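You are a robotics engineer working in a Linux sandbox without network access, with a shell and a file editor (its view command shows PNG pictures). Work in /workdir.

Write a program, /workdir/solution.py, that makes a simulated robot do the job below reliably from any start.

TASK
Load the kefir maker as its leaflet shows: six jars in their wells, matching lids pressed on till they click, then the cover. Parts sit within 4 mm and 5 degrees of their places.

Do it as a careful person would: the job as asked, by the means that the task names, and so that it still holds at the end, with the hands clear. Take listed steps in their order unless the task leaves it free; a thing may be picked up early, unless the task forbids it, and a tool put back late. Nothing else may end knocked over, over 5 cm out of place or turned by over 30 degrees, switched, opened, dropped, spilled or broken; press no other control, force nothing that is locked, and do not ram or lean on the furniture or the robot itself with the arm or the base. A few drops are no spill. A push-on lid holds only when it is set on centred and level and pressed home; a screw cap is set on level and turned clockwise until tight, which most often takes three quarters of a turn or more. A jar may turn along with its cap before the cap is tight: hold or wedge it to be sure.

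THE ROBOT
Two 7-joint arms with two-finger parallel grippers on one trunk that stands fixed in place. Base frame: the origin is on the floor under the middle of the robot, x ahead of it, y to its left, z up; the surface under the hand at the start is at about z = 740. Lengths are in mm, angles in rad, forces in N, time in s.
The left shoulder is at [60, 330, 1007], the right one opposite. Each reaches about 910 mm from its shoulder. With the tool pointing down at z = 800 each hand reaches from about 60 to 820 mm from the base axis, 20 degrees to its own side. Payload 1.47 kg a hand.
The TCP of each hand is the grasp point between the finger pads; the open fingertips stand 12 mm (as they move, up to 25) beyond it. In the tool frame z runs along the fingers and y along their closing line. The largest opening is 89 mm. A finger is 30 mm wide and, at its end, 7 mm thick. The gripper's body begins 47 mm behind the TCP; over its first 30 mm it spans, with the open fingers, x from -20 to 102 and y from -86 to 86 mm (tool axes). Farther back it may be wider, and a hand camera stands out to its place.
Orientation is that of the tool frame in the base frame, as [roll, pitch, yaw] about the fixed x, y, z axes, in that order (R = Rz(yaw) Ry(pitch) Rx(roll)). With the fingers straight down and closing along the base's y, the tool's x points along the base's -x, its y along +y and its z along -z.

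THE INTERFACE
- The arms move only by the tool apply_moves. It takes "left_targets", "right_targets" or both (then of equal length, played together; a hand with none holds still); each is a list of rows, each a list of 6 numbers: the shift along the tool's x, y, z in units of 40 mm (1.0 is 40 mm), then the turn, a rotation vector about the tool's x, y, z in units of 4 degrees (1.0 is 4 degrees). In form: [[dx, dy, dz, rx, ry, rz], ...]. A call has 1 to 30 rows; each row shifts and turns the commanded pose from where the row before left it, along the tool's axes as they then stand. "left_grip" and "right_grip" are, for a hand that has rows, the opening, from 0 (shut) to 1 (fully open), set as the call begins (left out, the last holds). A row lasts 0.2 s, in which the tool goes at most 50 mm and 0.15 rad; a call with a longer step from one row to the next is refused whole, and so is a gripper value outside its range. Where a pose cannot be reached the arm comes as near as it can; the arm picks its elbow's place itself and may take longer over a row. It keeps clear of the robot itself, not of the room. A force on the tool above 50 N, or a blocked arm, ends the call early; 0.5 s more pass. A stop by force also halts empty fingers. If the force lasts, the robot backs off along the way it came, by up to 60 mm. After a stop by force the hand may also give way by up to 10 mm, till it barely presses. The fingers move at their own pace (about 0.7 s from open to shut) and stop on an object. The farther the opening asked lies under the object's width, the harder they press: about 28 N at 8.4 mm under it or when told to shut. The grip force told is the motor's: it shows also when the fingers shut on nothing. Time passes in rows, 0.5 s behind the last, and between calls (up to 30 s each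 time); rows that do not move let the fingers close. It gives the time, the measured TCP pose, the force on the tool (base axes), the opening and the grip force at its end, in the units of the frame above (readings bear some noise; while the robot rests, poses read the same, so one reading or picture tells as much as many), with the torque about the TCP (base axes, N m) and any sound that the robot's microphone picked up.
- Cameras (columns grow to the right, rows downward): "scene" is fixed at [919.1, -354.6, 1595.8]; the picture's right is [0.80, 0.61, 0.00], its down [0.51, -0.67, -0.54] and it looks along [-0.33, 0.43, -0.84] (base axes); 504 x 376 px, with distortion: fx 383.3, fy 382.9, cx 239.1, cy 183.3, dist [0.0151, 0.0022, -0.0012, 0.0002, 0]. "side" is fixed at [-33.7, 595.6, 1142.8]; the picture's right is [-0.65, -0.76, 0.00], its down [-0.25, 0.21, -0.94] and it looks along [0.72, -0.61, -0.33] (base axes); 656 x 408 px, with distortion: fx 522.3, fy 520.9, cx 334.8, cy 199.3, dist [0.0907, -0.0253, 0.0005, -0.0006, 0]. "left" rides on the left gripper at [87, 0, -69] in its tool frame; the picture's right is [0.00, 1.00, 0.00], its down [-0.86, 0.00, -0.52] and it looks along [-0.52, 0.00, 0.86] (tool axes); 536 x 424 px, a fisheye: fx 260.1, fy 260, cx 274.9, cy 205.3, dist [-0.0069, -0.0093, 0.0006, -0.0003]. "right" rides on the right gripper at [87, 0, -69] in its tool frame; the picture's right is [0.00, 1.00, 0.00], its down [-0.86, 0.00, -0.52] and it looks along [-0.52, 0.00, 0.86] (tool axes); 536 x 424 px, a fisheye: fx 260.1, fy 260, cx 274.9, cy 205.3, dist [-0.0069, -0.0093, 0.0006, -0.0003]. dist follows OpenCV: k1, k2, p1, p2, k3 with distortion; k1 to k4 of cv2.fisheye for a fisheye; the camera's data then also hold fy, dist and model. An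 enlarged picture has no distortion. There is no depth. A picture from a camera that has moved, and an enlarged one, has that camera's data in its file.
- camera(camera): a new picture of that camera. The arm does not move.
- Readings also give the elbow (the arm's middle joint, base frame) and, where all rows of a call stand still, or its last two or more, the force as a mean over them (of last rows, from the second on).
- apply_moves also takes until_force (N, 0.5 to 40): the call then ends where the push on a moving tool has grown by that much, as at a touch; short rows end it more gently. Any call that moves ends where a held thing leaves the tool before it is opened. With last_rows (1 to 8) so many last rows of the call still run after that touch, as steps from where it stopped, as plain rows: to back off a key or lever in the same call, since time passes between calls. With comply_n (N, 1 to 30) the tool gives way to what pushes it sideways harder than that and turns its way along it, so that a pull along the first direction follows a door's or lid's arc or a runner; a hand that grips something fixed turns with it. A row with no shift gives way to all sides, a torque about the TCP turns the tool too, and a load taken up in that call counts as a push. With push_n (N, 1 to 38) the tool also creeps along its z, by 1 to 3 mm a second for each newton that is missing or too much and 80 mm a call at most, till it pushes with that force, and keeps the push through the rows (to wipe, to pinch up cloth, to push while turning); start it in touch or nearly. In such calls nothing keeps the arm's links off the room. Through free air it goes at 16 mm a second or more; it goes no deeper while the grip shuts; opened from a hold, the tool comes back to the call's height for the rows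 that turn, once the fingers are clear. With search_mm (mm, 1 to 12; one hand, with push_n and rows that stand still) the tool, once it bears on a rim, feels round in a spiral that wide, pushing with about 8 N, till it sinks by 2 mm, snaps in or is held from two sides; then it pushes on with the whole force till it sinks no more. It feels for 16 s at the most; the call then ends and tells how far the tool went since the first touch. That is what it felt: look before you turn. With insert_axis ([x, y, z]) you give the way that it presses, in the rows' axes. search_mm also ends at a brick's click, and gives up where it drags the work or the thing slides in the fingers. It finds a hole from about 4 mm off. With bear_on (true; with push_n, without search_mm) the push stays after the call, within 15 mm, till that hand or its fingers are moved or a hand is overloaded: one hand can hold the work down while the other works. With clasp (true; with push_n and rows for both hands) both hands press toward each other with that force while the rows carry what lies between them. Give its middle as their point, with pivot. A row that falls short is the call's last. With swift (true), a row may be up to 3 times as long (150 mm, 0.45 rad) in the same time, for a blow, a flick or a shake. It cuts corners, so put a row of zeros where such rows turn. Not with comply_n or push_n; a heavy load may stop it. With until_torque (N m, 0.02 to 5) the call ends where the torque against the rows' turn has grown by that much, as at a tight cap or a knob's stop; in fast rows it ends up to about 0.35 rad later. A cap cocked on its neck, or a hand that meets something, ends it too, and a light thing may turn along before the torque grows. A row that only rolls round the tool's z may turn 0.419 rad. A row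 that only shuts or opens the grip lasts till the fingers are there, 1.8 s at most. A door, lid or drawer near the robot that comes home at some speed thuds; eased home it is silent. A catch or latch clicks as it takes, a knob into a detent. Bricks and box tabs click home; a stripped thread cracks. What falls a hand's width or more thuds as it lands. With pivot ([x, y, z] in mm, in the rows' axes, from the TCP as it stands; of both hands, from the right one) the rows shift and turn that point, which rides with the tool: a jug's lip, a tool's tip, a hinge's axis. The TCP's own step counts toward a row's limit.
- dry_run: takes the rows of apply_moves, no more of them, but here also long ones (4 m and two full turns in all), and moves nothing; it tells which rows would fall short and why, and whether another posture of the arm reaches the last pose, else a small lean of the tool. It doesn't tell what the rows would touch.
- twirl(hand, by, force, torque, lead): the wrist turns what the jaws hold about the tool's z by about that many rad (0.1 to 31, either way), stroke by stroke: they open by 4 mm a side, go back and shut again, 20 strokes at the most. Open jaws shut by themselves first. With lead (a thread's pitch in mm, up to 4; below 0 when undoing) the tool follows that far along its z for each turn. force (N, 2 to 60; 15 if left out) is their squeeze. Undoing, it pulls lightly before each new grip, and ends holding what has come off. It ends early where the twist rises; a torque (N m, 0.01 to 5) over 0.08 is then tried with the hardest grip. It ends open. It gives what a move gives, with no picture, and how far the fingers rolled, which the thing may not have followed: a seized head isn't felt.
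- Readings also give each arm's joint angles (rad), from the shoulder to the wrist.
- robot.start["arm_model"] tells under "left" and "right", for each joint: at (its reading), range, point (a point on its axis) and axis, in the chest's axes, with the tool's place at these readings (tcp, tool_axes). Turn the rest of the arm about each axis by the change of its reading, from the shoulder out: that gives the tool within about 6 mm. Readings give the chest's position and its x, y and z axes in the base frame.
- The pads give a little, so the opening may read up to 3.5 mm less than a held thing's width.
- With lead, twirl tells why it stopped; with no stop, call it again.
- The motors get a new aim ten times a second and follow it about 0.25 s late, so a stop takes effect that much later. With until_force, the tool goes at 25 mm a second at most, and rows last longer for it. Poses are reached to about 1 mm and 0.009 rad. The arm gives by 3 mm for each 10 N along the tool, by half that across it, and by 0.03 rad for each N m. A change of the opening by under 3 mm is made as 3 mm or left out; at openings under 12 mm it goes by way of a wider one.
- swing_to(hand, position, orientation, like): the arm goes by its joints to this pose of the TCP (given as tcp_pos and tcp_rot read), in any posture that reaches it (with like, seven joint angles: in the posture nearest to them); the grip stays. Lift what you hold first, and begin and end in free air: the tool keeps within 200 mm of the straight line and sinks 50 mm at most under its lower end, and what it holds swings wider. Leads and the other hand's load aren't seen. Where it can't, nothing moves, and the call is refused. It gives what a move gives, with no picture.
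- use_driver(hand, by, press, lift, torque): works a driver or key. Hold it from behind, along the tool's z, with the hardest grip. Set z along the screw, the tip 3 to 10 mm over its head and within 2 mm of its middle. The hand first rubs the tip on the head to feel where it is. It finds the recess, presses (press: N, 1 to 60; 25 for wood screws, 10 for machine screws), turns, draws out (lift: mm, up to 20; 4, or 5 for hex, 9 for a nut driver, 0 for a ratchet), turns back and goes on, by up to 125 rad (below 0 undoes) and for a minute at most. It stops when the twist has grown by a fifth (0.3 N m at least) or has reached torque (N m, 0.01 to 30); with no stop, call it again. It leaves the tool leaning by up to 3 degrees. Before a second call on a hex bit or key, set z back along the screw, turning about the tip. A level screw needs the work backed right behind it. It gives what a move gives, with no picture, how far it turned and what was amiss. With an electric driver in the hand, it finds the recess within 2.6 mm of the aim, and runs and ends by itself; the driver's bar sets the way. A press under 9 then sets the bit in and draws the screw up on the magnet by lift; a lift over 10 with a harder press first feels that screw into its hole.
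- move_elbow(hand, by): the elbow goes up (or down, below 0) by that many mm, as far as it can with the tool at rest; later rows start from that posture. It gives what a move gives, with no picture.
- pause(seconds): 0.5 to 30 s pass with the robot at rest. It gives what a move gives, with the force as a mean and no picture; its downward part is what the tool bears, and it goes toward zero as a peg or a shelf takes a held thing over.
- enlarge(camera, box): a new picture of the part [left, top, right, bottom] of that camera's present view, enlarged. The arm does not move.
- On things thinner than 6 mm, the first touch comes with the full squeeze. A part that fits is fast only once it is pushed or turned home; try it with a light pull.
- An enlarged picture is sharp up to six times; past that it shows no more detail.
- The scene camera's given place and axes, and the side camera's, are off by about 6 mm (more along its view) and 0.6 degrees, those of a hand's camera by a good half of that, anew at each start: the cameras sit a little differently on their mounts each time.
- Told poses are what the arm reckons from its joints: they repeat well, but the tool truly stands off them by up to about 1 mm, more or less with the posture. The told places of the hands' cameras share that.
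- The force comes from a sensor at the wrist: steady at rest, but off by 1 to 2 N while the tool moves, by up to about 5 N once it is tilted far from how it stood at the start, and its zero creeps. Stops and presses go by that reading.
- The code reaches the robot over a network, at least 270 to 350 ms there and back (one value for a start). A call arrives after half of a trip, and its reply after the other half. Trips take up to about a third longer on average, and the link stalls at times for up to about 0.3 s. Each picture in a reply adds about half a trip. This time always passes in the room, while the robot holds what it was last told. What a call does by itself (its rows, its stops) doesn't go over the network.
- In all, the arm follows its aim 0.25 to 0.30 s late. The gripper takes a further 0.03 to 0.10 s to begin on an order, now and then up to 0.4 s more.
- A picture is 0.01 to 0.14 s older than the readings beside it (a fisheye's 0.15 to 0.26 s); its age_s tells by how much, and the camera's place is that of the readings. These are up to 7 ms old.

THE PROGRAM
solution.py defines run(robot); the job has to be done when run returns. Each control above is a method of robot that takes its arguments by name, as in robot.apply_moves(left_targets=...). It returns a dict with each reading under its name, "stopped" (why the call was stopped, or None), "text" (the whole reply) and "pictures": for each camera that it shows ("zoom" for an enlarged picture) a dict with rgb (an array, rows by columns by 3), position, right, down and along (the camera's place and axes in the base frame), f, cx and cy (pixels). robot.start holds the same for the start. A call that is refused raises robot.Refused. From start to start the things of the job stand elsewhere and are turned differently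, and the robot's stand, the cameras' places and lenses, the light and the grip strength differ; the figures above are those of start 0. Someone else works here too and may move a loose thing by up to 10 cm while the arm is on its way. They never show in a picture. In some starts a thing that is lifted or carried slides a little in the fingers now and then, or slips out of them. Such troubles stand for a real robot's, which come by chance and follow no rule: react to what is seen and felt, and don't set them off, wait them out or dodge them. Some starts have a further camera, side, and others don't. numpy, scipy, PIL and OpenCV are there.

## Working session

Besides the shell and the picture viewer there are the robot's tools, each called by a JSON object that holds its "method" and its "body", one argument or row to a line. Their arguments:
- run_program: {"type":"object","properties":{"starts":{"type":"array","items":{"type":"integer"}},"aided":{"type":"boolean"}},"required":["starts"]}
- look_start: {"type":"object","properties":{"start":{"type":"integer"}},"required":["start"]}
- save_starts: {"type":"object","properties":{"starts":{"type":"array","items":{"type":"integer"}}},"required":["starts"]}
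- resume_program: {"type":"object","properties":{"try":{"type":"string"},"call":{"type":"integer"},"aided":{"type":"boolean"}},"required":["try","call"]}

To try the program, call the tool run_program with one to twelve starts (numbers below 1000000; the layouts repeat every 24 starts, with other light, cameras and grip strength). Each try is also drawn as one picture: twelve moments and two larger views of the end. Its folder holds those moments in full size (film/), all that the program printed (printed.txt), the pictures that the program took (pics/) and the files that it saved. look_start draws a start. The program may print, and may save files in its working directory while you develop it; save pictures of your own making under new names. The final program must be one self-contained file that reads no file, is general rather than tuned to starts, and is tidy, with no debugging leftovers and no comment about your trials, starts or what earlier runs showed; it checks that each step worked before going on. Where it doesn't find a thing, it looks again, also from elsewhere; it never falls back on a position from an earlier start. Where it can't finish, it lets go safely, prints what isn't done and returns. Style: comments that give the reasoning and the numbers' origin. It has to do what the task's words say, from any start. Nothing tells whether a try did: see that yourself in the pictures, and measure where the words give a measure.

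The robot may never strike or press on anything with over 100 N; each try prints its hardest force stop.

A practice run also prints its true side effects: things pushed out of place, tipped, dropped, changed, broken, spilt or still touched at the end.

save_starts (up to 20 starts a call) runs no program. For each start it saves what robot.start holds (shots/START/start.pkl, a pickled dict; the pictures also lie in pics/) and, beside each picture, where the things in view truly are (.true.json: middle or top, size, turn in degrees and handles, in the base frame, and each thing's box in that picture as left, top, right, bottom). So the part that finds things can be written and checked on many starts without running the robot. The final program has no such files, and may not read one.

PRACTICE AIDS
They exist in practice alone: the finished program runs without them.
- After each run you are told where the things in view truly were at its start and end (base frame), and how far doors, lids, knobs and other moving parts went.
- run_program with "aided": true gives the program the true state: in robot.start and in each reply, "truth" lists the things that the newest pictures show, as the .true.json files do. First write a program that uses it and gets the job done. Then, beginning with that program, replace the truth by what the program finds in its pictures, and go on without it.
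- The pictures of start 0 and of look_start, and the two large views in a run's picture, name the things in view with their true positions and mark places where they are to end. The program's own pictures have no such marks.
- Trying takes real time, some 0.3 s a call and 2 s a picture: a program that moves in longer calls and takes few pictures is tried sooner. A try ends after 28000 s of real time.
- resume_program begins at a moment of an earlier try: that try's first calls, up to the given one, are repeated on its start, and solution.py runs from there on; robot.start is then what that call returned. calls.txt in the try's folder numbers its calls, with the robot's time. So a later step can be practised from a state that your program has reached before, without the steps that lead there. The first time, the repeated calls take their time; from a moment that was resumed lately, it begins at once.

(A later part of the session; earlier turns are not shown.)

View /workdir/runs/013_start36/film.png

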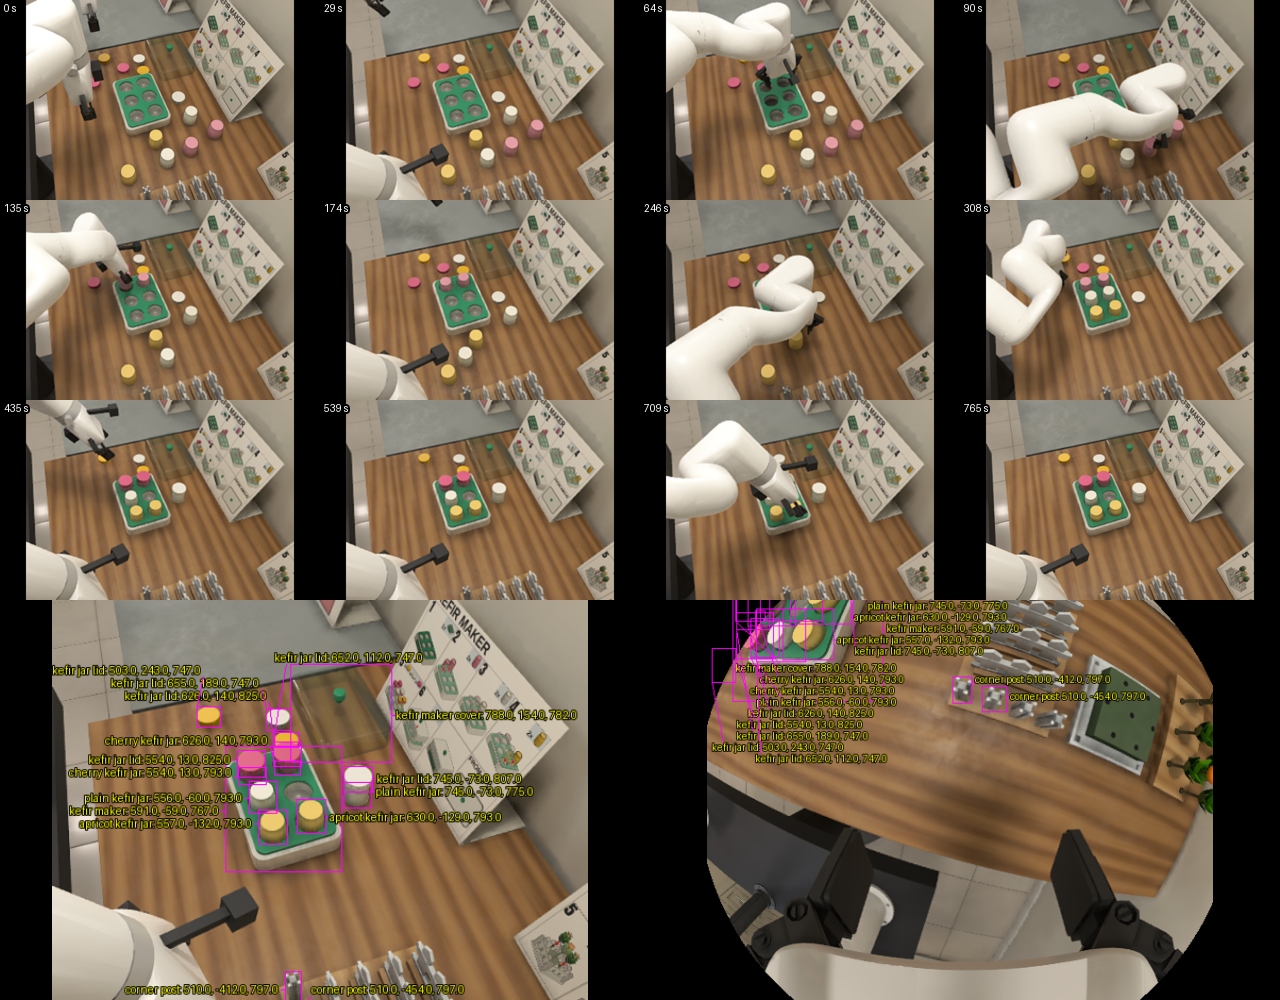

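```bash
cd /workdir && awk '$1>305 && $1<400' runs/013_start36/log.txt | grep -v "shot\|measure \[" | sed 's/stopped in row.*as much as was asked.*/TOUCH/' | cut -c1-250; echo; awk '$1>262 && $1<340' runs/013_start37/log.txt | grep -v "shot" | sed 's/stopped in row.*as much as was asked.*/TOUCH/' | cut -c1-330
```

```text
 307.3     r {'until_force': 6.0} [432.5 110.4 764.5] F [-0.3, 0.2, 0.2] op 73.6 0.0  
 309.9     r {'right_grip': 0.0} [432.7 110.1 764.7] F [-0.3, 0.3, 0.2] op 54.1 28.2  
 313.8 measure_held [pink lid[496.  -44.8 845.5]] => pink lid[496.1 -44.9 845.5]
 313.8 fit_maker [F[590.3 -59.4 740. ]/-88.1, 6.00] => F[590.6 -59.4 740.4]/-88.3
 313.8 sight [pink lid[551.9  11.4 817. ], pink lid[496.1 -44.9 845.5]] => pink lid[553.2  12.3 817.4]
 318.1 insert P[553.9  13.1 842.1]/45/0
 320.3     r {'until_force': 6.0} [553.7  12.7 843.1] F [0.1, 0.3, 0.6] op 54.1 28.2  TOUCH
 324.2     r {'until_force': 26.0} [555.7  14.9 828. ] F [-2.2, -2.9, 22.4] op 52.8 24.5 snap 
 324.2 inserted [  1.8   1.8 -14.1]
 328.4 ** The pink lid is in place.
 328.4 choose  => plan 13 right pink lid[572. 156. 740.] P[571.2 155.5 767.5]/30/10 -> pink lid[624.5  13.6 817. ] P[623.9  13.  844.5]/45/10
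 338.2     r {'until_force': 6.0} [571.3 155.9 767.2] F [-0.2, 0.5, 0.6] op 73.6 0.1  
 340.8     r {'right_grip': 0.0} [571.8 155.4 767.2] F [-0.6, 0.3, 0.5] op 53.1 28.2  
 345.0 measure_held [pink lid[569.4 -42.6 845.9]] => pink lid[569.4 -42.9 845.9]
 345.0 fit_maker [F[590.6 -59.4 740. ]/-88.3, 6.00] => F[591.5 -59.1 740.1]/-88.5
 345.0 sight [pink lid[624.5  13.6 817. ], pink lid[569.4 -42.9 845.9]] => pink lid[626.2  13.9 817.1]
 349.3 insert P[625.8  14.6 844.3]/45/10
 351.7     r {'until_force': 6.0} [626.4  14.1 845.1] F [-1.0, 0.0, 1.2] op 53.1 28.1  TOUCH
 354.6     r {'until_force': 26.0} [626.7  14.2 843.3] F [-0.8, -0.5, -0.5] op 53.1 27.5 snap TOUCH
 354.6 inserted [ 0.9 -0.4 -1. ]
 357.9 ** The pink lid is in place.
 357.9 choose  => plan 22 right white lid[748. -70. 740.] P[746.3 -71.  769. ]/30/20 -> white lid[627.5 -58.1 817. ] P[626.3 -59.7 846. ]/53/20
 368.3     r {'until_force': 6.0} [746.3 -71.9 768.6] F [-0.2, 0.3, 0.5] op 74.4 0.1  
 370.9     r {'right_grip': 0.0} [746.4 -71.9 768.4] F [0.2, 0.6, 0.5] op 54.4 27.7  
 374.7 measure_held [white lid[ 579.3 -119.9  845.3]] => white lid[ 579.2 -119.9  845.3]
 374.7 fit_maker [F[591.5 -59.1 740. ]/-88.5, 6.00] => F[590.7 -58.8 740.5]/-88.5
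 374.7 sight [white lid[627.5 -58.1 817. ], white lid[ 579.2 -119.9  845.3]] => white lid[625.8 -57.2 817.5]
 379.1 insert P[625.3 -58.  845.9]/53/20
 381.3     r {'until_force': 6.0} [625.6 -58.  846.9] F [-0.5, -0.2, 1.2] op 54.4 27.7  TOUCH
 385.2     r {'until_force': 26.0} [628.3 -55.6 830.3] F [-0.9, -1.3, 19.1] op 54.1 26.7  
 389.1     r {'until_force': 36.0} [628.3 -55.8 821.2] F [-1.6, -1.1, 2.4] op 53.6 26.0 snap stopped in row 15 (right hand): the force on the tool passed its limit at 53 N (the readings are from after the stop); the commanded pose is now the measured
 389.1 ** Looking again, for the right arm stopped: stopped in row 15 (right hand): the force on the tool passed its limit at 53 N (the readings are from after the stop); the commanded pose is now the measured one.
 398.4     r {'until_force': 6.0} [747.6 -70.8 803.6] F [0.2, -0.1, -1.2] op 53.6 25.1  TOUCH

 263.8     r {'until_force': 6.0} [594.7 207.  767.9] F [-0.4, 0.3, 0.0] op 73.9 0.0  
 263.8 measure [pink lid[597.1 208.  740. ], 5.00] => pink lid[597.1 207.8 740. ]
 266.1     r {'right_grip': 0.0} [594.7 207.  768.4] F [-0.2, 0.3, 0.1] op 53.1 27.3  
 270.6 measure_held [pink lid[513.2 -44.8 845.5]] => pink lid[514.  -44.  851.6] lean 3.2
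 270.6 fit_maker [F[528.  -59.1 740. ]/-93.1, 6.00] => F[527.6 -60.  740.2]/-93.2
 270.6 measure [pink jar[567.6   9.9 758.2], 4.00] => pink jar[567.    9.7 758.2]
 270.6 sight [pink lid[567.9  10.8 817. ], pink lid[514.  -44.  851.6] lean 3.2] => pink lid[567.    9.7 817.2]
 274.7 insert P[563.5   6.2 839.3]/45/23
 276.6     r {'until_force': 6.0} [564.2   6.9 847.8] F [-0.1, 0.7, 0.1] op 53.1 27.5  TOUCH
 294.3     r {'push_n': 12.0, 'search_mm': 4.0} [569.    9.4 843.3] F [-5.5, 1.5, 8.9] op 53.1 27.2  
 294.3 ** Looking again, for the pink lid doesn't go in.
 306.8     r {'until_force': 6.0} [595.7 206.9 765.4] F [-0.4, 0.2, 1.1] op 53.1 27.2  TOUCH
 338.2 spot_maker [] => F[528. -60. 740.]/87.0
 338.2 fit_maker [F[528. -60. 740.]/87.0, 10.00] => None
 338.2 ** Looking again, for the maker's deck doesn't show well.
```

```bash
cd /workdir; ls; wc -l src/*.py; cat build.sh; cat dev_wrap.py
```

```text
ba0.py
build.sh
col.py
core.py
dev_survey.py
dev_truth.py
dev_wrap.py
dv.py
exp1.py
exp2.py
exp3.py
exp4.py
exp5.py
lib0.py
mont.py
pics
runs
sh.py
shots
solution.py
src
start0
t1.py
t2.py
t3.py
t4.py
t5.py
t6.py
t7.py
t8.py
t9.py
tr.py
v
  167 src/a_base.py
  180 src/b2_find.py
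  291 src/b_view.py
  209 src/c_arm.py
  369 src/d_job.py
 1216 total
#!/bin/sh
cat src/a_base.py src/b_view.py src/b2_find.py src/c_arm.py src/d_job.py > core.py


# ======================================================================================= development only
import pickle, sys, traceback
np.set_printoptions(precision=1, suppress=True, linewidth=200)
_shots, _log, _link, _brief = [], open("log.txt", "w"), [], []
_print = print
def log(*a):
    _print("%6.1f" % (_link[0].last["time"] if _link else 0), *a, file=_log, flush=True)
def print(*a):
    log("**", *a)
    if "in place." not in a[0] or "Not" in a[0]: _brief.append("%d:%s" % (_link[0].last["time"], a[0].replace("Looking again, for ", "")))
def _show(x):
    if isinstance(x, Part): return "%s%s%s" % (x, x.frame.pos, " lean %.1f" % np.degrees(x.frame.lean) if x.frame.lean > .01 else "")
    if isinstance(x, Pose): return "P%s/%.0f/%.0f" % (x.pos, np.degrees(x.spin), np.degrees(x.tilt))
    if isinstance(x, Frame): return "F%s/%.1f" % (x.pos, np.degrees(x.yaw))
    if isinstance(x, Plan): return "plan %.0f %s %s %s -> %s %s" % (x.cost, x.arm.name, _show(x.part), _show(x.grasp), _show(x.goal), _show(x.drop))
    if isinstance(x, (list, tuple)): return "[" + ", ".join(map(_show, x)) + "]"
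    if isinstance(x, (float, np.floating)): return "%.2f" % x
    if isinstance(x, (View, Job, Arm, Fit)): return "."
    return str(x)
def _trace(owner, name, args=True):
    f = owner[name] if isinstance(owner, dict) else getattr(owner, name)
    def g(*a, **k):
        r = f(*a, **k); log(name, _show([x for x in a if isinstance(x, (Part, Frame, float))]) if args else "", "=>", _show(r)); return r
    if isinstance(owner, dict): owner[name] = g
    else: setattr(owner, name, g)
for _n in ("measure", "measure_held", "fit_maker", "label_side", "find_parts", "spot_maker"): _trace(globals(), _n)
_trace(Job, "choose", False); _trace(Job, "sight")
_look = Arm.look
def _look2(self):
    r = self.link.robot.camera(camera=self.name); p = r["pictures"][self.name]
    tag = sys._getframe(1).f_code.co_name
    if tag == "look_from": tag = sys._getframe(2).f_code.co_name
    _shots.append(dict(tag=tag, hand=self.name, picture=p, pos=self.tool.pos, axes=self.tool.axes, mpos=self.mount.pos, maxes=self.mount.axes, opening=self.read("opening"), truth=r.get("truth"), time=self.link.last["time"]))
    log("shot", len(_shots) - 1, tag)
    return View(p, self.tool, self.mount, self.read("opening"))
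Arm.look = _look2
_apply = Link.apply
def _apply2(self, **k):
    if not _link: _link.append(self)
    r = _apply(self, **k); h = "left" if "left_targets" in k else "right"; l = self.last
    if r or l.get("heard") or len(k) > 1 and set(k) - {h + "_targets"} != {h + "_grip"} or k.get(h + "_grip") == 0:
        log("   ", h[0], {a: b for a, b in k.items() if "targets" not in a and a != "insert_axis"}, np.array(l[h + "_tcp_pos"]), "F", l[h + "_contact_force"], "op", l[h + "_opening"], l[h + "_grasp_force"], l.get("heard", ""), (r or "")[:200].replace("\n", " "))
    return r
Link.apply = _apply2
_insert = Job.insert
def _insert2(self, arm, pose, goal):
    log("insert", _show(pose)); _insert(self, arm, pose, goal); log("inserted", arm.tool.pos - pose.pos)
Job.insert = _insert2
_run = run
def run(robot):
    try:
        _run(robot)
    except Exception:
        log(traceback.format_exc()); _brief.append("CRASH " + traceback.format_exc()[-300:])
    finally:
        pickle.dump(_shots, open("shots.pkl", "wb")); _print(" | ".join(_brief)[-700:])
```

```bash
cd /workdir; cat src/a_base.py src/b_view.py
```

```text
"""Load the kefir maker as its leaflet shows.

Seen from the maker's labelled side, the leaflet puts the cherry (pink) jars in the left pair of wells, the plain
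(white) ones in the middle and the apricot (yellow) ones on the right, in that order; then each jar gets the lid of
its colour, then the cover goes on.

Everything is found with the two hand cameras. Each part is looked at again just before it is gripped, and it is
measured in the fingers, together with the maker, just before it is set down, so errors of the arm cancel.
Lengths are in mm, forces in N and angles in rad.
"""
from collections import Counter
from copy import copy
from dataclasses import dataclass
from itertools import product

import cv2
import numpy as np
from scipy.spatial.transform import Rotation

TABLE = 740.0                       # height of the table top, from the task's description
HANDS = ("left", "right")
COLOURS = ("pink", "white", "yellow")   # the leaflet's order of the jars, which is also left to right

# The maker, measured on the part. Its frame: origin on the table under its middle, x along it, label toward -y.
BODY_HALF = np.array([122.0, 86.0])     # the white body
DECK_HALF = np.array([113.2, 77.15])    # the green deck
BODY_CORNER, DECK_CORNER = 25.0, 18.5
LEDGE_Z, DECK_Z = 47.0, 55.0            # the cover sits on the ledge, round the deck
WELL_PITCH, WELL_RADIUS = 72.0, 27.0
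WELL_FLOOR_Z = 18.0
WELLS = [(colour, np.array([(i - 1) * WELL_PITCH, side * WELL_PITCH / 2]))
         for i, colour in enumerate(COLOURS) for side in (1, -1)]

# The cover, measured on the part. Its frame: origin in the middle of its open underside, x along it.
COVER_HALF = np.array([118.3, 82.3])
COVER_CORNER = 20.0
COVER_ROOF_Z = 58.0


@dataclass(frozen=True)
class Kind:
    """What a kind of part measures, and how it is handled. Heights count from its foot."""
    name: str
    width: float        # where it is gripped
    height: float
    top_radius: float   # the disc by which it is known in a picture: the kefir, the lid's top, the knob's head
    top_z: float
    tip_z: float        # height of the fingers' lowest corner
    seat_z: float       # height of its foot over the table once it is in place
    entry: float        # how far over its seat it first meets what takes it
    approach: float     # opening to reach for it: 10 mm or more to spare on each side
    release: float      # opening to let it go: little, for the neighbours are near


# A seated jar stands 37 mm deep, so the fingers end 7 mm over the deck. A lid is gripped 3 mm clear of the table,
# the cover's knob 5 mm clear of the roof. A lid sinks 12 mm over the jar's neck, the cover 8 mm over the deck.
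JAR = Kind("jar", width=52.0, height=71.0, top_radius=21.35, top_z=68.4, tip_z=44.0,
           seat_z=WELL_FLOOR_Z, entry=37.0, approach=76.0, release=62.0)
LID = Kind("lid", width=54.0, height=15.0, top_radius=26.67, top_z=14.7, tip_z=3.0,
           seat_z=WELL_FLOOR_Z + 59.0, entry=12.0, approach=74.0, release=63.0)
COVER = Kind("cover", width=28.0, height=84.0, top_radius=13.5, top_z=82.0, tip_z=63.0,
             seat_z=LEDGE_Z, entry=8.0, approach=54.0, release=50.0)

UP = np.array([0.0, 0.0, 1.0])


class Trouble(Exception):
    """A step did not go as planned; the job looks again and tries anew."""


# ---------------------------------------------------------------------------------------------------- geometry

def rotation(vector):
    return Rotation.from_rotvec(vector).as_matrix()


def turn(yaw):
    return rotation(UP * yaw)


def heading(yaw):
    return np.array([np.cos(yaw), np.sin(yaw), 0.0])


def wrap(angle, period=2 * np.pi):
    return (angle + period / 2) % period - period / 2


def unit(vectors):
    return vectors / (np.linalg.norm(vectors, axis=-1, keepdims=True) + 1e-12)


def apart(a, b):
    """Distance between two places, seen from above."""
    return float(np.linalg.norm(np.asarray(a)[:2] - np.asarray(b)[:2]))


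def ramp(values, low, high):
    return np.clip((values - low) / (high - low), 0.0, 1.0)


def box_distance(xy, half, corner):
    """Signed distance of points from a rectangle with round corners."""
    over = np.abs(xy) - (half - corner)
    return np.linalg.norm(np.maximum(over, 0), axis=-1) + np.minimum(over.max(axis=-1), 0) - corner


class Frame:
    """A rigid placement: where a body's origin lies and how its axes stand."""

    def __init__(self, pos, axes=None):
        self.pos = np.array(pos, float)
        self.axes = np.eye(3) if axes is None else axes

    @property
    def yaw(self):
        return float(np.arctan2(self.axes[1, 0], self.axes[0, 0]))

    @property
    def lean(self):
        return float(np.arccos(np.clip(self.axes[2, 2], -1, 1)))

    def outer(self, points):
        return np.asarray(points) @ self.axes.T + self.pos

    def inner(self, points):
        return (np.asarray(points) - self.pos) @ self.axes

    def __matmul__(self, other):
        return Frame(self.outer(other.pos), self.axes @ other.axes)

    def inverse(self):
        return Frame(-self.pos @ self.axes, self.axes.T)

    def nudged(self, step):
        """Shifted by step[:3] and turned about its own origin by step[3:], both in the outer axes."""
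        return Frame(self.pos + step[:3], rotation(step[3:]) @ self.axes)


class Part:
    """A jar, a lid or the cover, and where its foot was last seen."""

    def __init__(self, kind, colour, frame):
        self.kind, self.colour, self.frame = kind, colour, frame

    @property
    def top(self):
        return self.frame.outer(UP * self.kind.top_z)

    def skin(self):
        """Points round its foot and its top."""
        ring = np.array([heading(a) for a in np.arange(16) * np.pi / 8]) * self.kind.width / 2
        return self.frame.outer(np.vstack([ring, ring + UP * self.kind.height]))

    def distance(self, points):
        """How far points lie outside of it."""
        local = self.frame.inner(points)
        beyond = np.abs(local[..., 2] - self.kind.height / 2) - self.kind.height / 2
        gap = np.maximum(np.hypot(local[..., 0], local[..., 1]) - self.kind.width / 2, beyond)
        if self.kind is COVER:
            gap = np.minimum(gap, np.maximum(box_distance(local[..., :2], COVER_HALF, COVER_CORNER),
                                             local[..., 2] - COVER_ROOF_Z))
        return gap

    def __str__(self):
        return "cover" if self.kind is COVER else f"{self.colour} {self.kind.name}"



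# ----------------------------------------------------------------------------------------------------- gripper

MAX_OPENING = 89.0
PAD_HALF_WIDTH = 15.0


def tip_length(opening):
    """How far the fingertips stand beyond the TCP: they swing on 55 mm links, from 12 mm (open) to 25 mm."""
    return np.sqrt(55.0 ** 2 - ((opening - 20.0) / 2) ** 2) - 30.1


def finger_points(opening, side, sections):
    """Points on a finger's skin in the tool frame; a section is a distance from its tip and its thickness there."""
    return np.array([(x, side * (opening / 2 + y), tip_length(opening) - back) for back, thick in sections
                     for y in (0, thick) for x in np.linspace(-PAD_HALF_WIDTH, PAD_HALF_WIDTH, 5)])


# From the robot's description and its pictures: the pad with its backing, then the links that flare outward.
PAD = [(0, 7), (5, 7), (10, 13), (20, 13), (32, 13), (45, 18)]
LINKS = [(45, 18), (53, 27), (61, 36), (77, 47), (95, 42)]
PALM = np.array([(x, y, -47.0) for x in (-22, 0, 22) for y in (-52, -26, 0, 26, 52)])
CAMERA_CASE = np.array([(x, y, z) for x in (72, 87, 102) for y in (-15, 0, 15) for z in (-47.0, -85.0)])
WRIST = np.array([(r * np.cos(a), 55 * np.sin(a), z) for z, r in ((-80, 38), (-125, 60), (-170, 60), (-230, 55))
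                  for a in np.arange(12) * np.pi / 6])


def gripper_points(opening):
    return np.vstack([finger_points(opening, side, PAD + LINKS) for side in (-1, 1)] + [PALM, CAMERA_CASE, WRIST])


# ---------------------------------------------------------------------------------------------------- pictures

def camera_frame(picture):
    axes = np.column_stack([picture["right"], picture["down"], picture["along"]])
    return Frame(picture["position"], Rotation.from_matrix(axes).as_matrix())


def sample(image, pixels):
    """The image's values at an array of (column, row) places."""
    places = np.asarray(pixels, np.float32).reshape(-1, pixels.shape[-2], 2)
    values = cv2.remap(image, places, None, cv2.INTER_LINEAR, borderMode=cv2.BORDER_CONSTANT)
    return values.reshape(pixels.shape[:-1] + image.shape[2:])


def likeness(shade, colour):
    """How much log colours are like a part's, from 0 to 1. Only their ratios count, which shadows leave alone.

    Measured (log R/G, log G/B): pink 0.27, -0.09 (jar) and 0.63, -0.27 (lid); yellow 0.08, 0.45 (jar) and 0.15, 0.9
    (lid); green -0.8, 0.26; the table 0.24, 0.33. A camera's cast shifts them all by up to 0.08.
    """
    warm, gold = shade[..., 0] - shade[..., 1], shade[..., 1] - shade[..., 2]
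    if colour == "pink":
        return ramp(warm - gold, 0.07, 0.2) * ramp(warm, 0.0, 0.1)
    if colour == "yellow":
        return ramp(gold - 1.4 * warm, 0.08, 0.22) * ramp(gold, 0.14, 0.24) * ramp(warm, -0.2, -0.1)
    if colour == "white":
        return ramp(-np.abs(warm), -0.22, -0.12) * ramp(-gold, -0.3, -0.18) * ramp(gold - warm, -0.18, -0.08)
    return ramp(-warm, 0.15, 0.45)


class View:
    """A hand camera's picture. Its pose is the tool's reading with the camera's mount, so that whatever is found
    in it lies in the same frame in which the tool is steered."""

    def __init__(self, picture, tool, mount, opening):
        self.lens, self.tool, self.mount = picture, tool, mount
        self.rgb = cv2.GaussianBlur(picture["rgb"].astype(np.float32), (0, 0), 0.7)
        self.shade = np.log(self.rgb + 5.0)
        self.clear = self.clear_of_gripper(opening)

    @property
    def camera(self):
        return self.tool @ self.mount

    def pixel(self, points):
        """The fisheye's picture of points given in the camera's axes; the first pixel's middle is at 0.5."""
        lens = self.lens
        x, y, z = np.moveaxis(points, -1, 0)
        radius = np.hypot(x, y) + 1e-9
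        angle = np.arctan2(radius, z)
        scale = angle * np.polyval([*lens["dist"][::-1], 1.0], angle ** 2) / radius
        return np.stack([lens["cx"] + lens["f"] * x * scale, lens["cy"] + lens["fy"] * y * scale], -1) - 0.5

    def project(self, points):
        return self.pixel(self.camera.inner(points))

    def clear_of_gripper(self, opening):
        """1 where the picture shows the room: within the lens's circle (1.03 rad) and off the gripper."""
        clear = np.zeros(self.rgb.shape[:2], np.uint8)
        cv2.circle(clear, (round(self.lens["cx"]), round(self.lens["cy"])), round(1.02 * self.lens["f"]), 1, -1)
        fingers = [self.pixel(self.mount.inner(finger_points(opening, side, sections)))
                   for side in (-1, 1) for sections in (PAD, LINKS[:-1])]
        palm = [(24.0, y, -47.0) for y in range(-90, 91, 10)] + [(0.0, y, -120.0) for y in (90, 0, -90)]
        for shape in [*(cv2.convexHull(f.astype(np.int32)) for f in fingers), self.pixel(self.mount.inner(palm))]:
            cv2.fillPoly(clear, [shape.astype(np.int32)], 0)
        return cv2.erode(clear, np.ones((5, 5), np.uint8), borderValue=0).astype(np.float32)

    def without(self, parts):
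        """The same view, blind where these parts stand in the way."""
        view = copy(self)
        view.clear = self.clear.copy()
        for part in parts:
            hull = cv2.convexHull(self.project(part.skin()).astype(np.int32))
            cv2.fillPoly(view.clear, [hull], 0)
            cv2.polylines(view.clear, [hull], True, 0, 7)
        return view

    def plan(self, points):
        """The log colours at a grid of points, and where the picture shows them."""
        pixels = self.project(points)
        return sample(self.shade, pixels), sample(self.clear, pixels)


def grid(centre, half, pitch, z):
    """A level grid of points round a place; its rows run along x and its columns along y."""
    x, y = (centre[i] + pitch * np.arange(-int(half[i] / pitch), int(half[i] / pitch) + 1) for i in (0, 1))
    return np.stack([*np.meshgrid(x, y, indexing="ij"), np.full((len(x), len(y)), z)], -1)


def colour_step(a, b):
    """How unlike two log colours are: in brightness, and twice over in hue, which shadows can't feign."""
    step = a - b
    light = step @ np.full(3, 1 / 3, np.float32)
    hue = step - light[..., None]
    return np.sqrt(light ** 2 + 4.0 * np.einsum("...i,...i", hue, hue))


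def disc_scores(view, points, radius, colours):
    """For each point of a level grid, how well the view shows a disc of each colour there, and how much of it is seen.

    A part's top is smooth inside, has a sharp edge all round and is of the part's colour throughout.
    """
    pitch = points[1, 0, 0] - points[0, 0, 0]
    shade, clear = view.plan(points)
    rows, columns = clear.shape
    gap = max(pitch, 1.3 * (view.camera.pos[2] - points[0, 0, 2]) / view.lens["f"])     # an edge's blur, in mm

    def at(image, offset):
        shift = np.float32([[1, 0, -offset[1] / pitch], [0, 1, -offset[0] / pitch]])
        return cv2.warpAffine(image, shift, (columns, rows))

    edge, seen = np.zeros((2, rows, columns), np.float32)
    angles = np.arange(20) * np.pi / 10
    for way in map(heading, angles):
        core, inside, outside = (at(shade, way * (radius + k * gap)) for k in (-3, -1, 1))
        shown = at(clear, way * radius)
        edge += shown * ramp(colour_step(inside, outside) - colour_step(core, inside), 0.02, 0.2)
        seen += shown
    edge /= np.maximum(seen, 1.0)
    disc = (np.linalg.norm(grid((0, 0), (radius, radius), pitch, 0.0), axis=-1) < radius - gap).astype(np.float32)
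    area = cv2.filter2D(clear, -1, disc) + 1.0
    fills = [cv2.filter2D(likeness(shade, colour) * clear, -1, disc) / area for colour in colours]
    return edge * ramp(np.array(fills), 0.25, 0.8), ramp(seen / len(angles), 0.35, 0.8)


def top_scores(views, points, radius, colours):
    """The views' mean score for discs. From one view a jar's top could pass for a lid farther off, but only the
    true height agrees in all of them."""
    total, weight = 0.0, 0.0
    for view in views:
        scores, seen = disc_scores(view, points, radius, colours)
        total, weight = total + scores * seen, weight + seen
    return total / np.maximum(weight, min(len(views), 2.0) * 0.75)


def best(scores):
    return np.unravel_index(np.argmax(scores), scores.shape)


# ---------------------------------------------------------------------------------------------------- outlines

class Outline:
    """The upper edge of an upright wall, in a body's frame. Where the wall faces the camera and is of the same
    colour as the top, its foot makes the edge in the picture."""

    def __init__(self, xy, outward, top, foot):
        self.xy, self.outward = xy, outward
        self.top, self.foot = np.broadcast_to(top, len(xy)), np.broadcast_to(foot, len(xy))

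    @classmethod
    def ring(cls, radius, top, foot=None, centre=(0.0, 0.0), hole=False, count=48):
        outward = np.array([heading(a)[:2] for a in np.arange(count) * 2 * np.pi / count])
        return cls(centre + radius * outward, -outward if hole else outward, top, top if foot is None else foot)

    @classmethod
    def box(cls, half, corner, top, foot, pitch=5.0):
        inner = half - corner
        xy, outward = [], []
        for axis in (0, 1):
            for along in np.linspace(-inner[axis], inner[axis], int(2 * inner[axis] / pitch)):
                for side in (-1, 1):
                    xy.append(np.roll([along, side * half[1 - axis]], axis))
                    outward.append(np.roll([0.0, side], axis))
        for way in (heading(a)[:2] for a in (np.arange(16) + 0.5) * np.pi / 8):
            xy.append(np.sign(way) * inner + corner * way)
            outward.append(way)
        return cls(np.array(xy), np.array(outward), top, foot)

    def __add__(self, other):
        return Outline(*(np.concatenate([getattr(self, name), getattr(other, name)])
                         for name in ("xy", "outward", "top", "foot")))

    def seen_from(self, eye):
        """The edge's points, and the way along it that has the inside on its left."""
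        facing = np.sum((eye[:2] - self.xy) * self.outward, axis=1) > 0
        return (np.column_stack([self.xy, np.where(facing, self.foot, self.top)]),
                np.column_stack([-self.outward[:, 1], self.outward[:, 0], np.zeros(len(self.xy))]))


def find_edges(view, pixels, normals, reach, tinted):
    """How many pixels along its normal the edge lies from each place, and how far that can be trusted (0 to 1).

    The edge of a tinted (green) thing is where red rises outward; that of a top is any step in colour.
    """
    offsets = np.arange(-np.ceil(reach.max()) - 1.5, np.ceil(reach.max()) + 1.6, 0.5)
    lines = pixels[:, None] + offsets[:, None] * normals[:, None]
    beside = normals[:, None, ::-1] * [1, -1]
    rgb = np.mean([sample(view.rgb, lines + k * beside) for k in (-1, 0, 1)], axis=0)
    near = np.abs(offsets) <= reach[:, None] + 1.0
    level = np.sum(rgb * near[..., None], axis=1, keepdims=True) / near.sum(axis=1)[:, None, None] + 5.0
    before, after = rgb[:, :-2] / level, rgb[:, 2:] / level
    steps = (after - before)[..., 0] if tinted else colour_step(after, before)
    peaks = (steps[:, 1:-1] >= steps[:, :-2]) & (steps[:, 1:-1] > steps[:, 2:]) & near[:, 2:-2]
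    worth = np.sqrt(np.maximum(steps[:, 1:-1], 0)) * np.exp(-0.7 * (offsets[2:-2] / reach[:, None]) ** 2) * peaks
    pick, each = np.argmax(worth, axis=1), np.arange(len(pixels))
    low, peak, high = (steps[each, pick + k] for k in (0, 1, 2))
    found = offsets[2 + pick] + 0.25 * (low - high) / np.minimum(low - 2 * peak + high, -1e-6)
    return found, ramp(peak, 0.02, 0.08) * peaks[each, pick]


class Fit:
    """Lays an outline on the edges that pictures show.

    place(view, step) gives the body's frame in the camera's axes, for a step in the free parameters; spread is how
    far each is expected to stray. The search narrows through the reaches (mm). One more parameter takes up the
    outward shift that blur gives to all edges alike. Results: step, and share, the part of the outline in view
    that lies on an edge.
    """

    def __init__(self, views, outline, tinted, place, spread, reaches):
        spread = np.append(spread, 0.3)
        step = np.zeros(len(spread))
        self.share, self.count = 0.0, 0
        for reach in reaches:
            marks = [self.mark(view, outline, tinted, place(view, step[:-1]), reach) for view in views]
            marks = [(view, *mark) for view, mark in zip(views, marks) if mark]
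            if not marks:
                break

            def misses(step):
                return np.concatenate([np.sum((view.pixel(place(view, step[:-1]).outer(points)) - edges) * normals, 1)
                                       for view, points, edges, normals, _, _ in marks]) + step[-1]

            trust, widths = (np.concatenate([mark[k] for mark in marks]) for k in (4, 5))
            miss = misses(step)
            slopes = np.column_stack([(misses(step + 0.01 * row) - miss) / 0.01 for row in np.diag(spread)])
            change = np.zeros(len(spread))
            for tolerance in (1.0, 0.5, 0.25, 0.2, 0.2):
                weight = trust / (1 + ((miss + slopes @ change) / np.maximum(tolerance * widths, 0.35)) ** 2)
                change = -np.linalg.solve(slopes.T * weight @ slopes + np.eye(len(spread)),
                                          slopes.T * weight @ miss + step / spread)
            step = step + change * spread
            self.count = len(trust)
            self.share = float(np.mean(trust * (np.abs(miss + slopes @ change) < 1.0)))
            self.rms = float(np.sqrt(np.sum(weight * (miss + slopes @ change) ** 2) / (weight.sum() + 1e-9)))
            self.marks = marks
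        self.step, self.bias = step[:-1], step[-1]

    @staticmethod
    def mark(view, outline, tinted, body, reach):
        points, along = outline.seen_from(body.inverse().pos)
        pixels = view.pixel(body.outer(points))
        shown = sample(view.clear, pixels) > 0.99
        if shown.sum() < 8:
            return None
        points, pixels = points[shown], pixels[shown]
        along = unit(view.pixel(body.outer(points + along[shown])) - pixels)
        normals = along[:, ::-1] * [-1, 1]
        widths = np.maximum(reach * view.lens["f"] / np.linalg.norm(body.outer(points), axis=1), 1.5)
        found, trust = find_edges(view, pixels, normals, widths, tinted)
        return points, pixels + found[:, None] * normals, normals, trust, widths


def fit_frame(views, outline, tinted, frame, freedom, reaches):
    """Fit a body's frame. Each row of freedom is one way it may stray (a shift and a turn), and by how much."""
    freedom = np.asarray(freedom, float)
    fit = Fit(views, outline, tinted, lambda view, step: view.camera.inverse() @ frame.nudged(step @ freedom),
              np.ones(len(freedom)), reaches)
    return frame.nudged(fit.step @ freedom), fit
```

```bash
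cd /workdir; cat src/b2_find.py
```

```text
# ----------------------------------------------------------------------------------------------- finding things

WORK_MIDDLE, WORK_HALF = np.array([600.0, 0.0, TABLE]), (420.0, 520.0)     # all that the hands can reach
FOUND = 0.55        # a top that is there scores 0.6 to 1; one that a taller or lower thing feigns, up to 0.5

# The green ends at the deck's rounded upper edge, or at the foot of its wall where that is in view.
DECK_EDGE = Outline.box(DECK_HALF, DECK_CORNER, 53.0, 47.6)
WELL_EDGES = [Outline.ring(WELL_RADIUS + 0.5, 54.3, 47.5, xy, hole=True, count=24) for _, xy in WELLS]
COVER_EDGE = Outline.box(COVER_HALF, COVER_CORNER, COVER_ROOF_Z - 3.0, 0.0)


def freedom(shift=0.0, rise=0.0, yaw=0.0, pitch=(0.0, 0.0, 0.0)):
    """The ways that a body may stray in a fit: along the table, up, about the upright and about a level axis."""
    return np.vstack([np.diag([shift, shift, rise, 0.0, 0.0, yaw])[[0, 1, 2, 5]], [0.0, 0.0, 0.0, *pitch]])


def spot_maker(views):
    """The maker roughly, from its green deck with the six holes. Which side is which remains open."""
    points = grid(WORK_MIDDLE, WORK_HALF, 4.0, TABLE + DECK_Z)
    plans = [view.plan(points) for view in views]
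    green = sum(likeness(shade, "green") * clear for shade, clear in plans)
    green /= np.maximum(sum(clear for _, clear in plans), 1.0)
    yaws, scores = np.radians(np.arange(0, 180, 3)), []
    for yaw in yaws:
        xy = (grid((0, 0), (160, 160), 4.0, 0.0) @ turn(yaw))[..., :2]
        outside = box_distance(xy, DECK_HALF, DECK_CORNER)
        on = (outside < 0) & np.all([np.linalg.norm(xy - well, axis=-1) > WELL_RADIUS for _, well in WELLS], axis=0)
        off = (outside < 16) & ~on
        pattern = (on / on.sum() - off / off.sum()).astype(np.float32)
        scores.append(cv2.filter2D(green, -1, pattern, borderType=cv2.BORDER_CONSTANT))
    which, row, column = best(np.array(scores))
    if scores[which][row, column] < 0.25:
        raise Trouble("the maker is not in sight")
    return Frame(points[row, column] - UP * DECK_Z, turn(yaws[which]))


def fit_maker(views, maker, in_the_way, reach):
    """The maker exactly, by the edges of its deck and its empty wells; None if they aren't where expected."""
    views = [view.without(in_the_way) for view in views]
    frame, fit = fit_frame(views, sum(WELL_EDGES, DECK_EDGE), True, Frame([*maker.pos[:2], TABLE], maker.axes),
                           freedom(shift=reach, rise=0.5, yaw=reach / 100), [reach, reach / 2, 2.5, 1.5])
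    return frame if fit.share > 0.6 and fit.count > 25 else None


def fit_mount(views, maker):
    """Where the camera truly sits on the hand: the mount that lays the deck right in all the views at once.

    The robot's description puts the told mount off by some 3 mm and 0.005 rad.
    """
    told = views[0].mount

    def place(view, step):
        return (view.tool @ told.nudged(step[3:])).inverse() @ maker.nudged([*step[:2], 0.0, 0.0, 0.0, step[2]])

    fit = Fit(views, sum(WELL_EDGES, DECK_EDGE), True, place, [10.0, 10.0, 0.1] + [3.0] * 3 + [0.005] * 3,
              [12.0, 8.0, 5.0, 3.0, 2.0, 1.5])
    if fit.share < 0.75:
        raise Trouble("the maker's pictures don't agree")
    return told.nudged(fit.step[3:])


def label_side(views, maker):
    """-1 or 1 for the side of the maker's y axis that bears the label, or 0 if the views don't tell.

    The label covers the middle 150 mm of a long side, from 12 to 40 mm up. It has under half the red of the white
    body beside it (-0.7 or less in the log); on the plain side the two differ by shading alone.
    """
    votes = 0
    along = np.arange(-96.0, 97.0, 2.0)
    for side in (-1, 1):
        band = maker.outer([[(x, side * BODY_HALF[1], z) for x in along] for z in (18, 22, 26, 30, 34)])
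        for view in views:
            if side * unit(view.camera.pos - band.mean(axis=(0, 1))) @ maker.axes[:, 1] < 0.35:
                continue
            shade, clear = view.plan(band)
            middle, ends = (shade[..., 0][(clear > 0.99) & part] for part in (abs(along) < 70, abs(along) > 80))
            if middle.size > 200 and ends.size > 30:
                darker = np.median(ends) - np.median(middle)
                votes += side if darker > 0.5 else -side if darker < 0.25 else 0
    return int(np.sign(votes))


def fit_part(views, part, ways, reaches):
    """A part's frame by the edge of its top, or the cover's by its outline. It turns about the middle of that."""
    tinted = part.kind is COVER
    edge = COVER_EDGE if tinted else Outline.ring(part.kind.top_radius, part.kind.top_z)
    to_top = Frame(UP * part.kind.top_z)
    edge = Outline(edge.xy, edge.outward, edge.top - part.kind.top_z, edge.foot - part.kind.top_z)
    top, fit = fit_frame(views, edge, tinted, part.frame @ to_top, ways, reaches)
    return Part(part.kind, part.colour, top @ to_top.inverse()), fit


def spot_top(views, part, reach, rises=(0.0,)):
    """The part moved to where its top shows best, near where it was and at one of some heights; and that score."""
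    found = []
    for rise in rises:
        points = grid(part.top, (reach + 40.0,) * 2, 1.0 if reach < 30 else 2.0, part.top[2] + rise)
        scores = top_scores(views, points, part.kind.top_radius, [part.colour])[0]
        scores *= np.linalg.norm((points - part.top)[..., :2], axis=-1) <= reach
        found.append((scores.max(), points[best(scores)] - part.top))
    score, shift = max(found, key=lambda entry: entry[0])
    return Part(part.kind, part.colour, Frame(part.frame.pos + shift, part.frame.axes)), score


def measure(views, part, reach):
    """An upright part anew, if it is still within reach of where it was; else None."""
    if part.kind is COVER:
        part, fit = fit_part(views, part, freedom(shift=reach, yaw=0.05), [reach, 5.0, 3.0, 1.5])
        return part if fit.share > 0.5 else None
    part, score = spot_top(views, part, reach)
    return fit_part(views, part, freedom(shift=2.0), [1.5, 1.0, 0.7])[0] if score > 0.4 else None


def turn_cover(views, cover):
    """The cover, known by its knob so far, at the yaw at which its outline fits best; None if it fits at none."""
    fits = [fit_part(views, Part(COVER, cover.colour, Frame(cover.frame.pos, turn(yaw))),
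                     freedom(shift=2.0, yaw=0.05), [8.0, 3.0]) for yaw in np.radians(np.arange(0, 180, 5))]
    return measure(views, max(fits, key=lambda entry: entry[1].share)[0], 6.0)


def find_parts(views, maker, wanted):
    """The parts that stand on the table. `wanted` counts them by kind and colour. The surest go first and keep
    the weaker from their place, where they would be the same thing taken for another height."""
    candidates = []
    for kind in {kind for kind, _ in wanted}:
        colours = [colour for other, colour in wanted if other is kind]
        points = grid(WORK_MIDDLE, WORK_HALF, 2.0, TABLE + kind.top_z)
        beside = box_distance(maker.inner(points)[..., :2], BODY_HALF, BODY_CORNER) > 20.0
        for colour, scores in zip(colours, top_scores(views, points, kind.top_radius, colours) * beside):
            while scores.max() > FOUND:
                top = points[best(scores)]
                candidates.append((scores.max(), Part(kind, colour, Frame(top - UP * kind.top_z))))
                scores *= np.linalg.norm(points - top, axis=-1) > 40.0
    parts, missing = [], dict(wanted)
    for _, part in sorted(candidates, key=lambda entry: -entry[0]):
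        if missing[part.kind, part.colour] and all(apart(part.top, other.top) > 45.0 for other in parts):
            part = turn_cover(views, part) if part.kind is COVER else part
            if part:
                parts.append(part)
                missing[part.kind, part.colour] -= 1
    return parts


def measure_held(view, part):
    """Where a held part is now, given where it was gripped; None if it is no longer well in the fingers.

    As gripped, its height and lean are known, which makes the measure sharp. If it has slid, they are fitted too.
    """
    closing = view.tool.axes[:, 1]
    slid = part
    if part.kind is not COVER:
        same, score = spot_top([view], part, 4.0)
        same = fit_part([view], same, freedom(shift=2.0), [1.2, 0.8, 0.5])[0]
        if score > 0.4 and abs(np.cross(closing, UP) @ (same.top - part.top)) < 0.8:
            return same
        slid, score = spot_top([view], part, 14.0, rises=np.arange(-12.0, 6.1, 2.0))
        if score < 0.4:
            return None
    reaches = [10.0, 6.0, 3.0, 1.5] if part.kind is COVER else [2.0, 1.2, 0.8, 0.5]
    slid, fit = fit_part([view], slid, freedom(shift=3.0, rise=3.0, yaw=0.05, pitch=closing * 0.05), reaches)
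    return slid if fit.share > 0.45 else None


class Room:
    """Which places the views show to be empty: those with the bare table behind them."""

    def __init__(self, views):
        self.views = views
        self.bare = []
        points = grid(WORK_MIDDLE, (250.0, 300.0), 10.0, TABLE)
        for view in views:
            shade, clear = view.plan(points)
            hue, usual = -np.diff(view.shade), np.median(-np.diff(shade[clear > 0.99]), axis=0)
            bare = (np.linalg.norm(hue - usual, axis=-1) < 0.17) * view.clear
            self.bare.append(cv2.erode(bare, np.ones((7, 7), np.uint8)))

    def empty(self, points):
        return np.any([sample(bare, view.project(points)) > 0.5 for view, bare in zip(self.views, self.bare)], axis=0)
```

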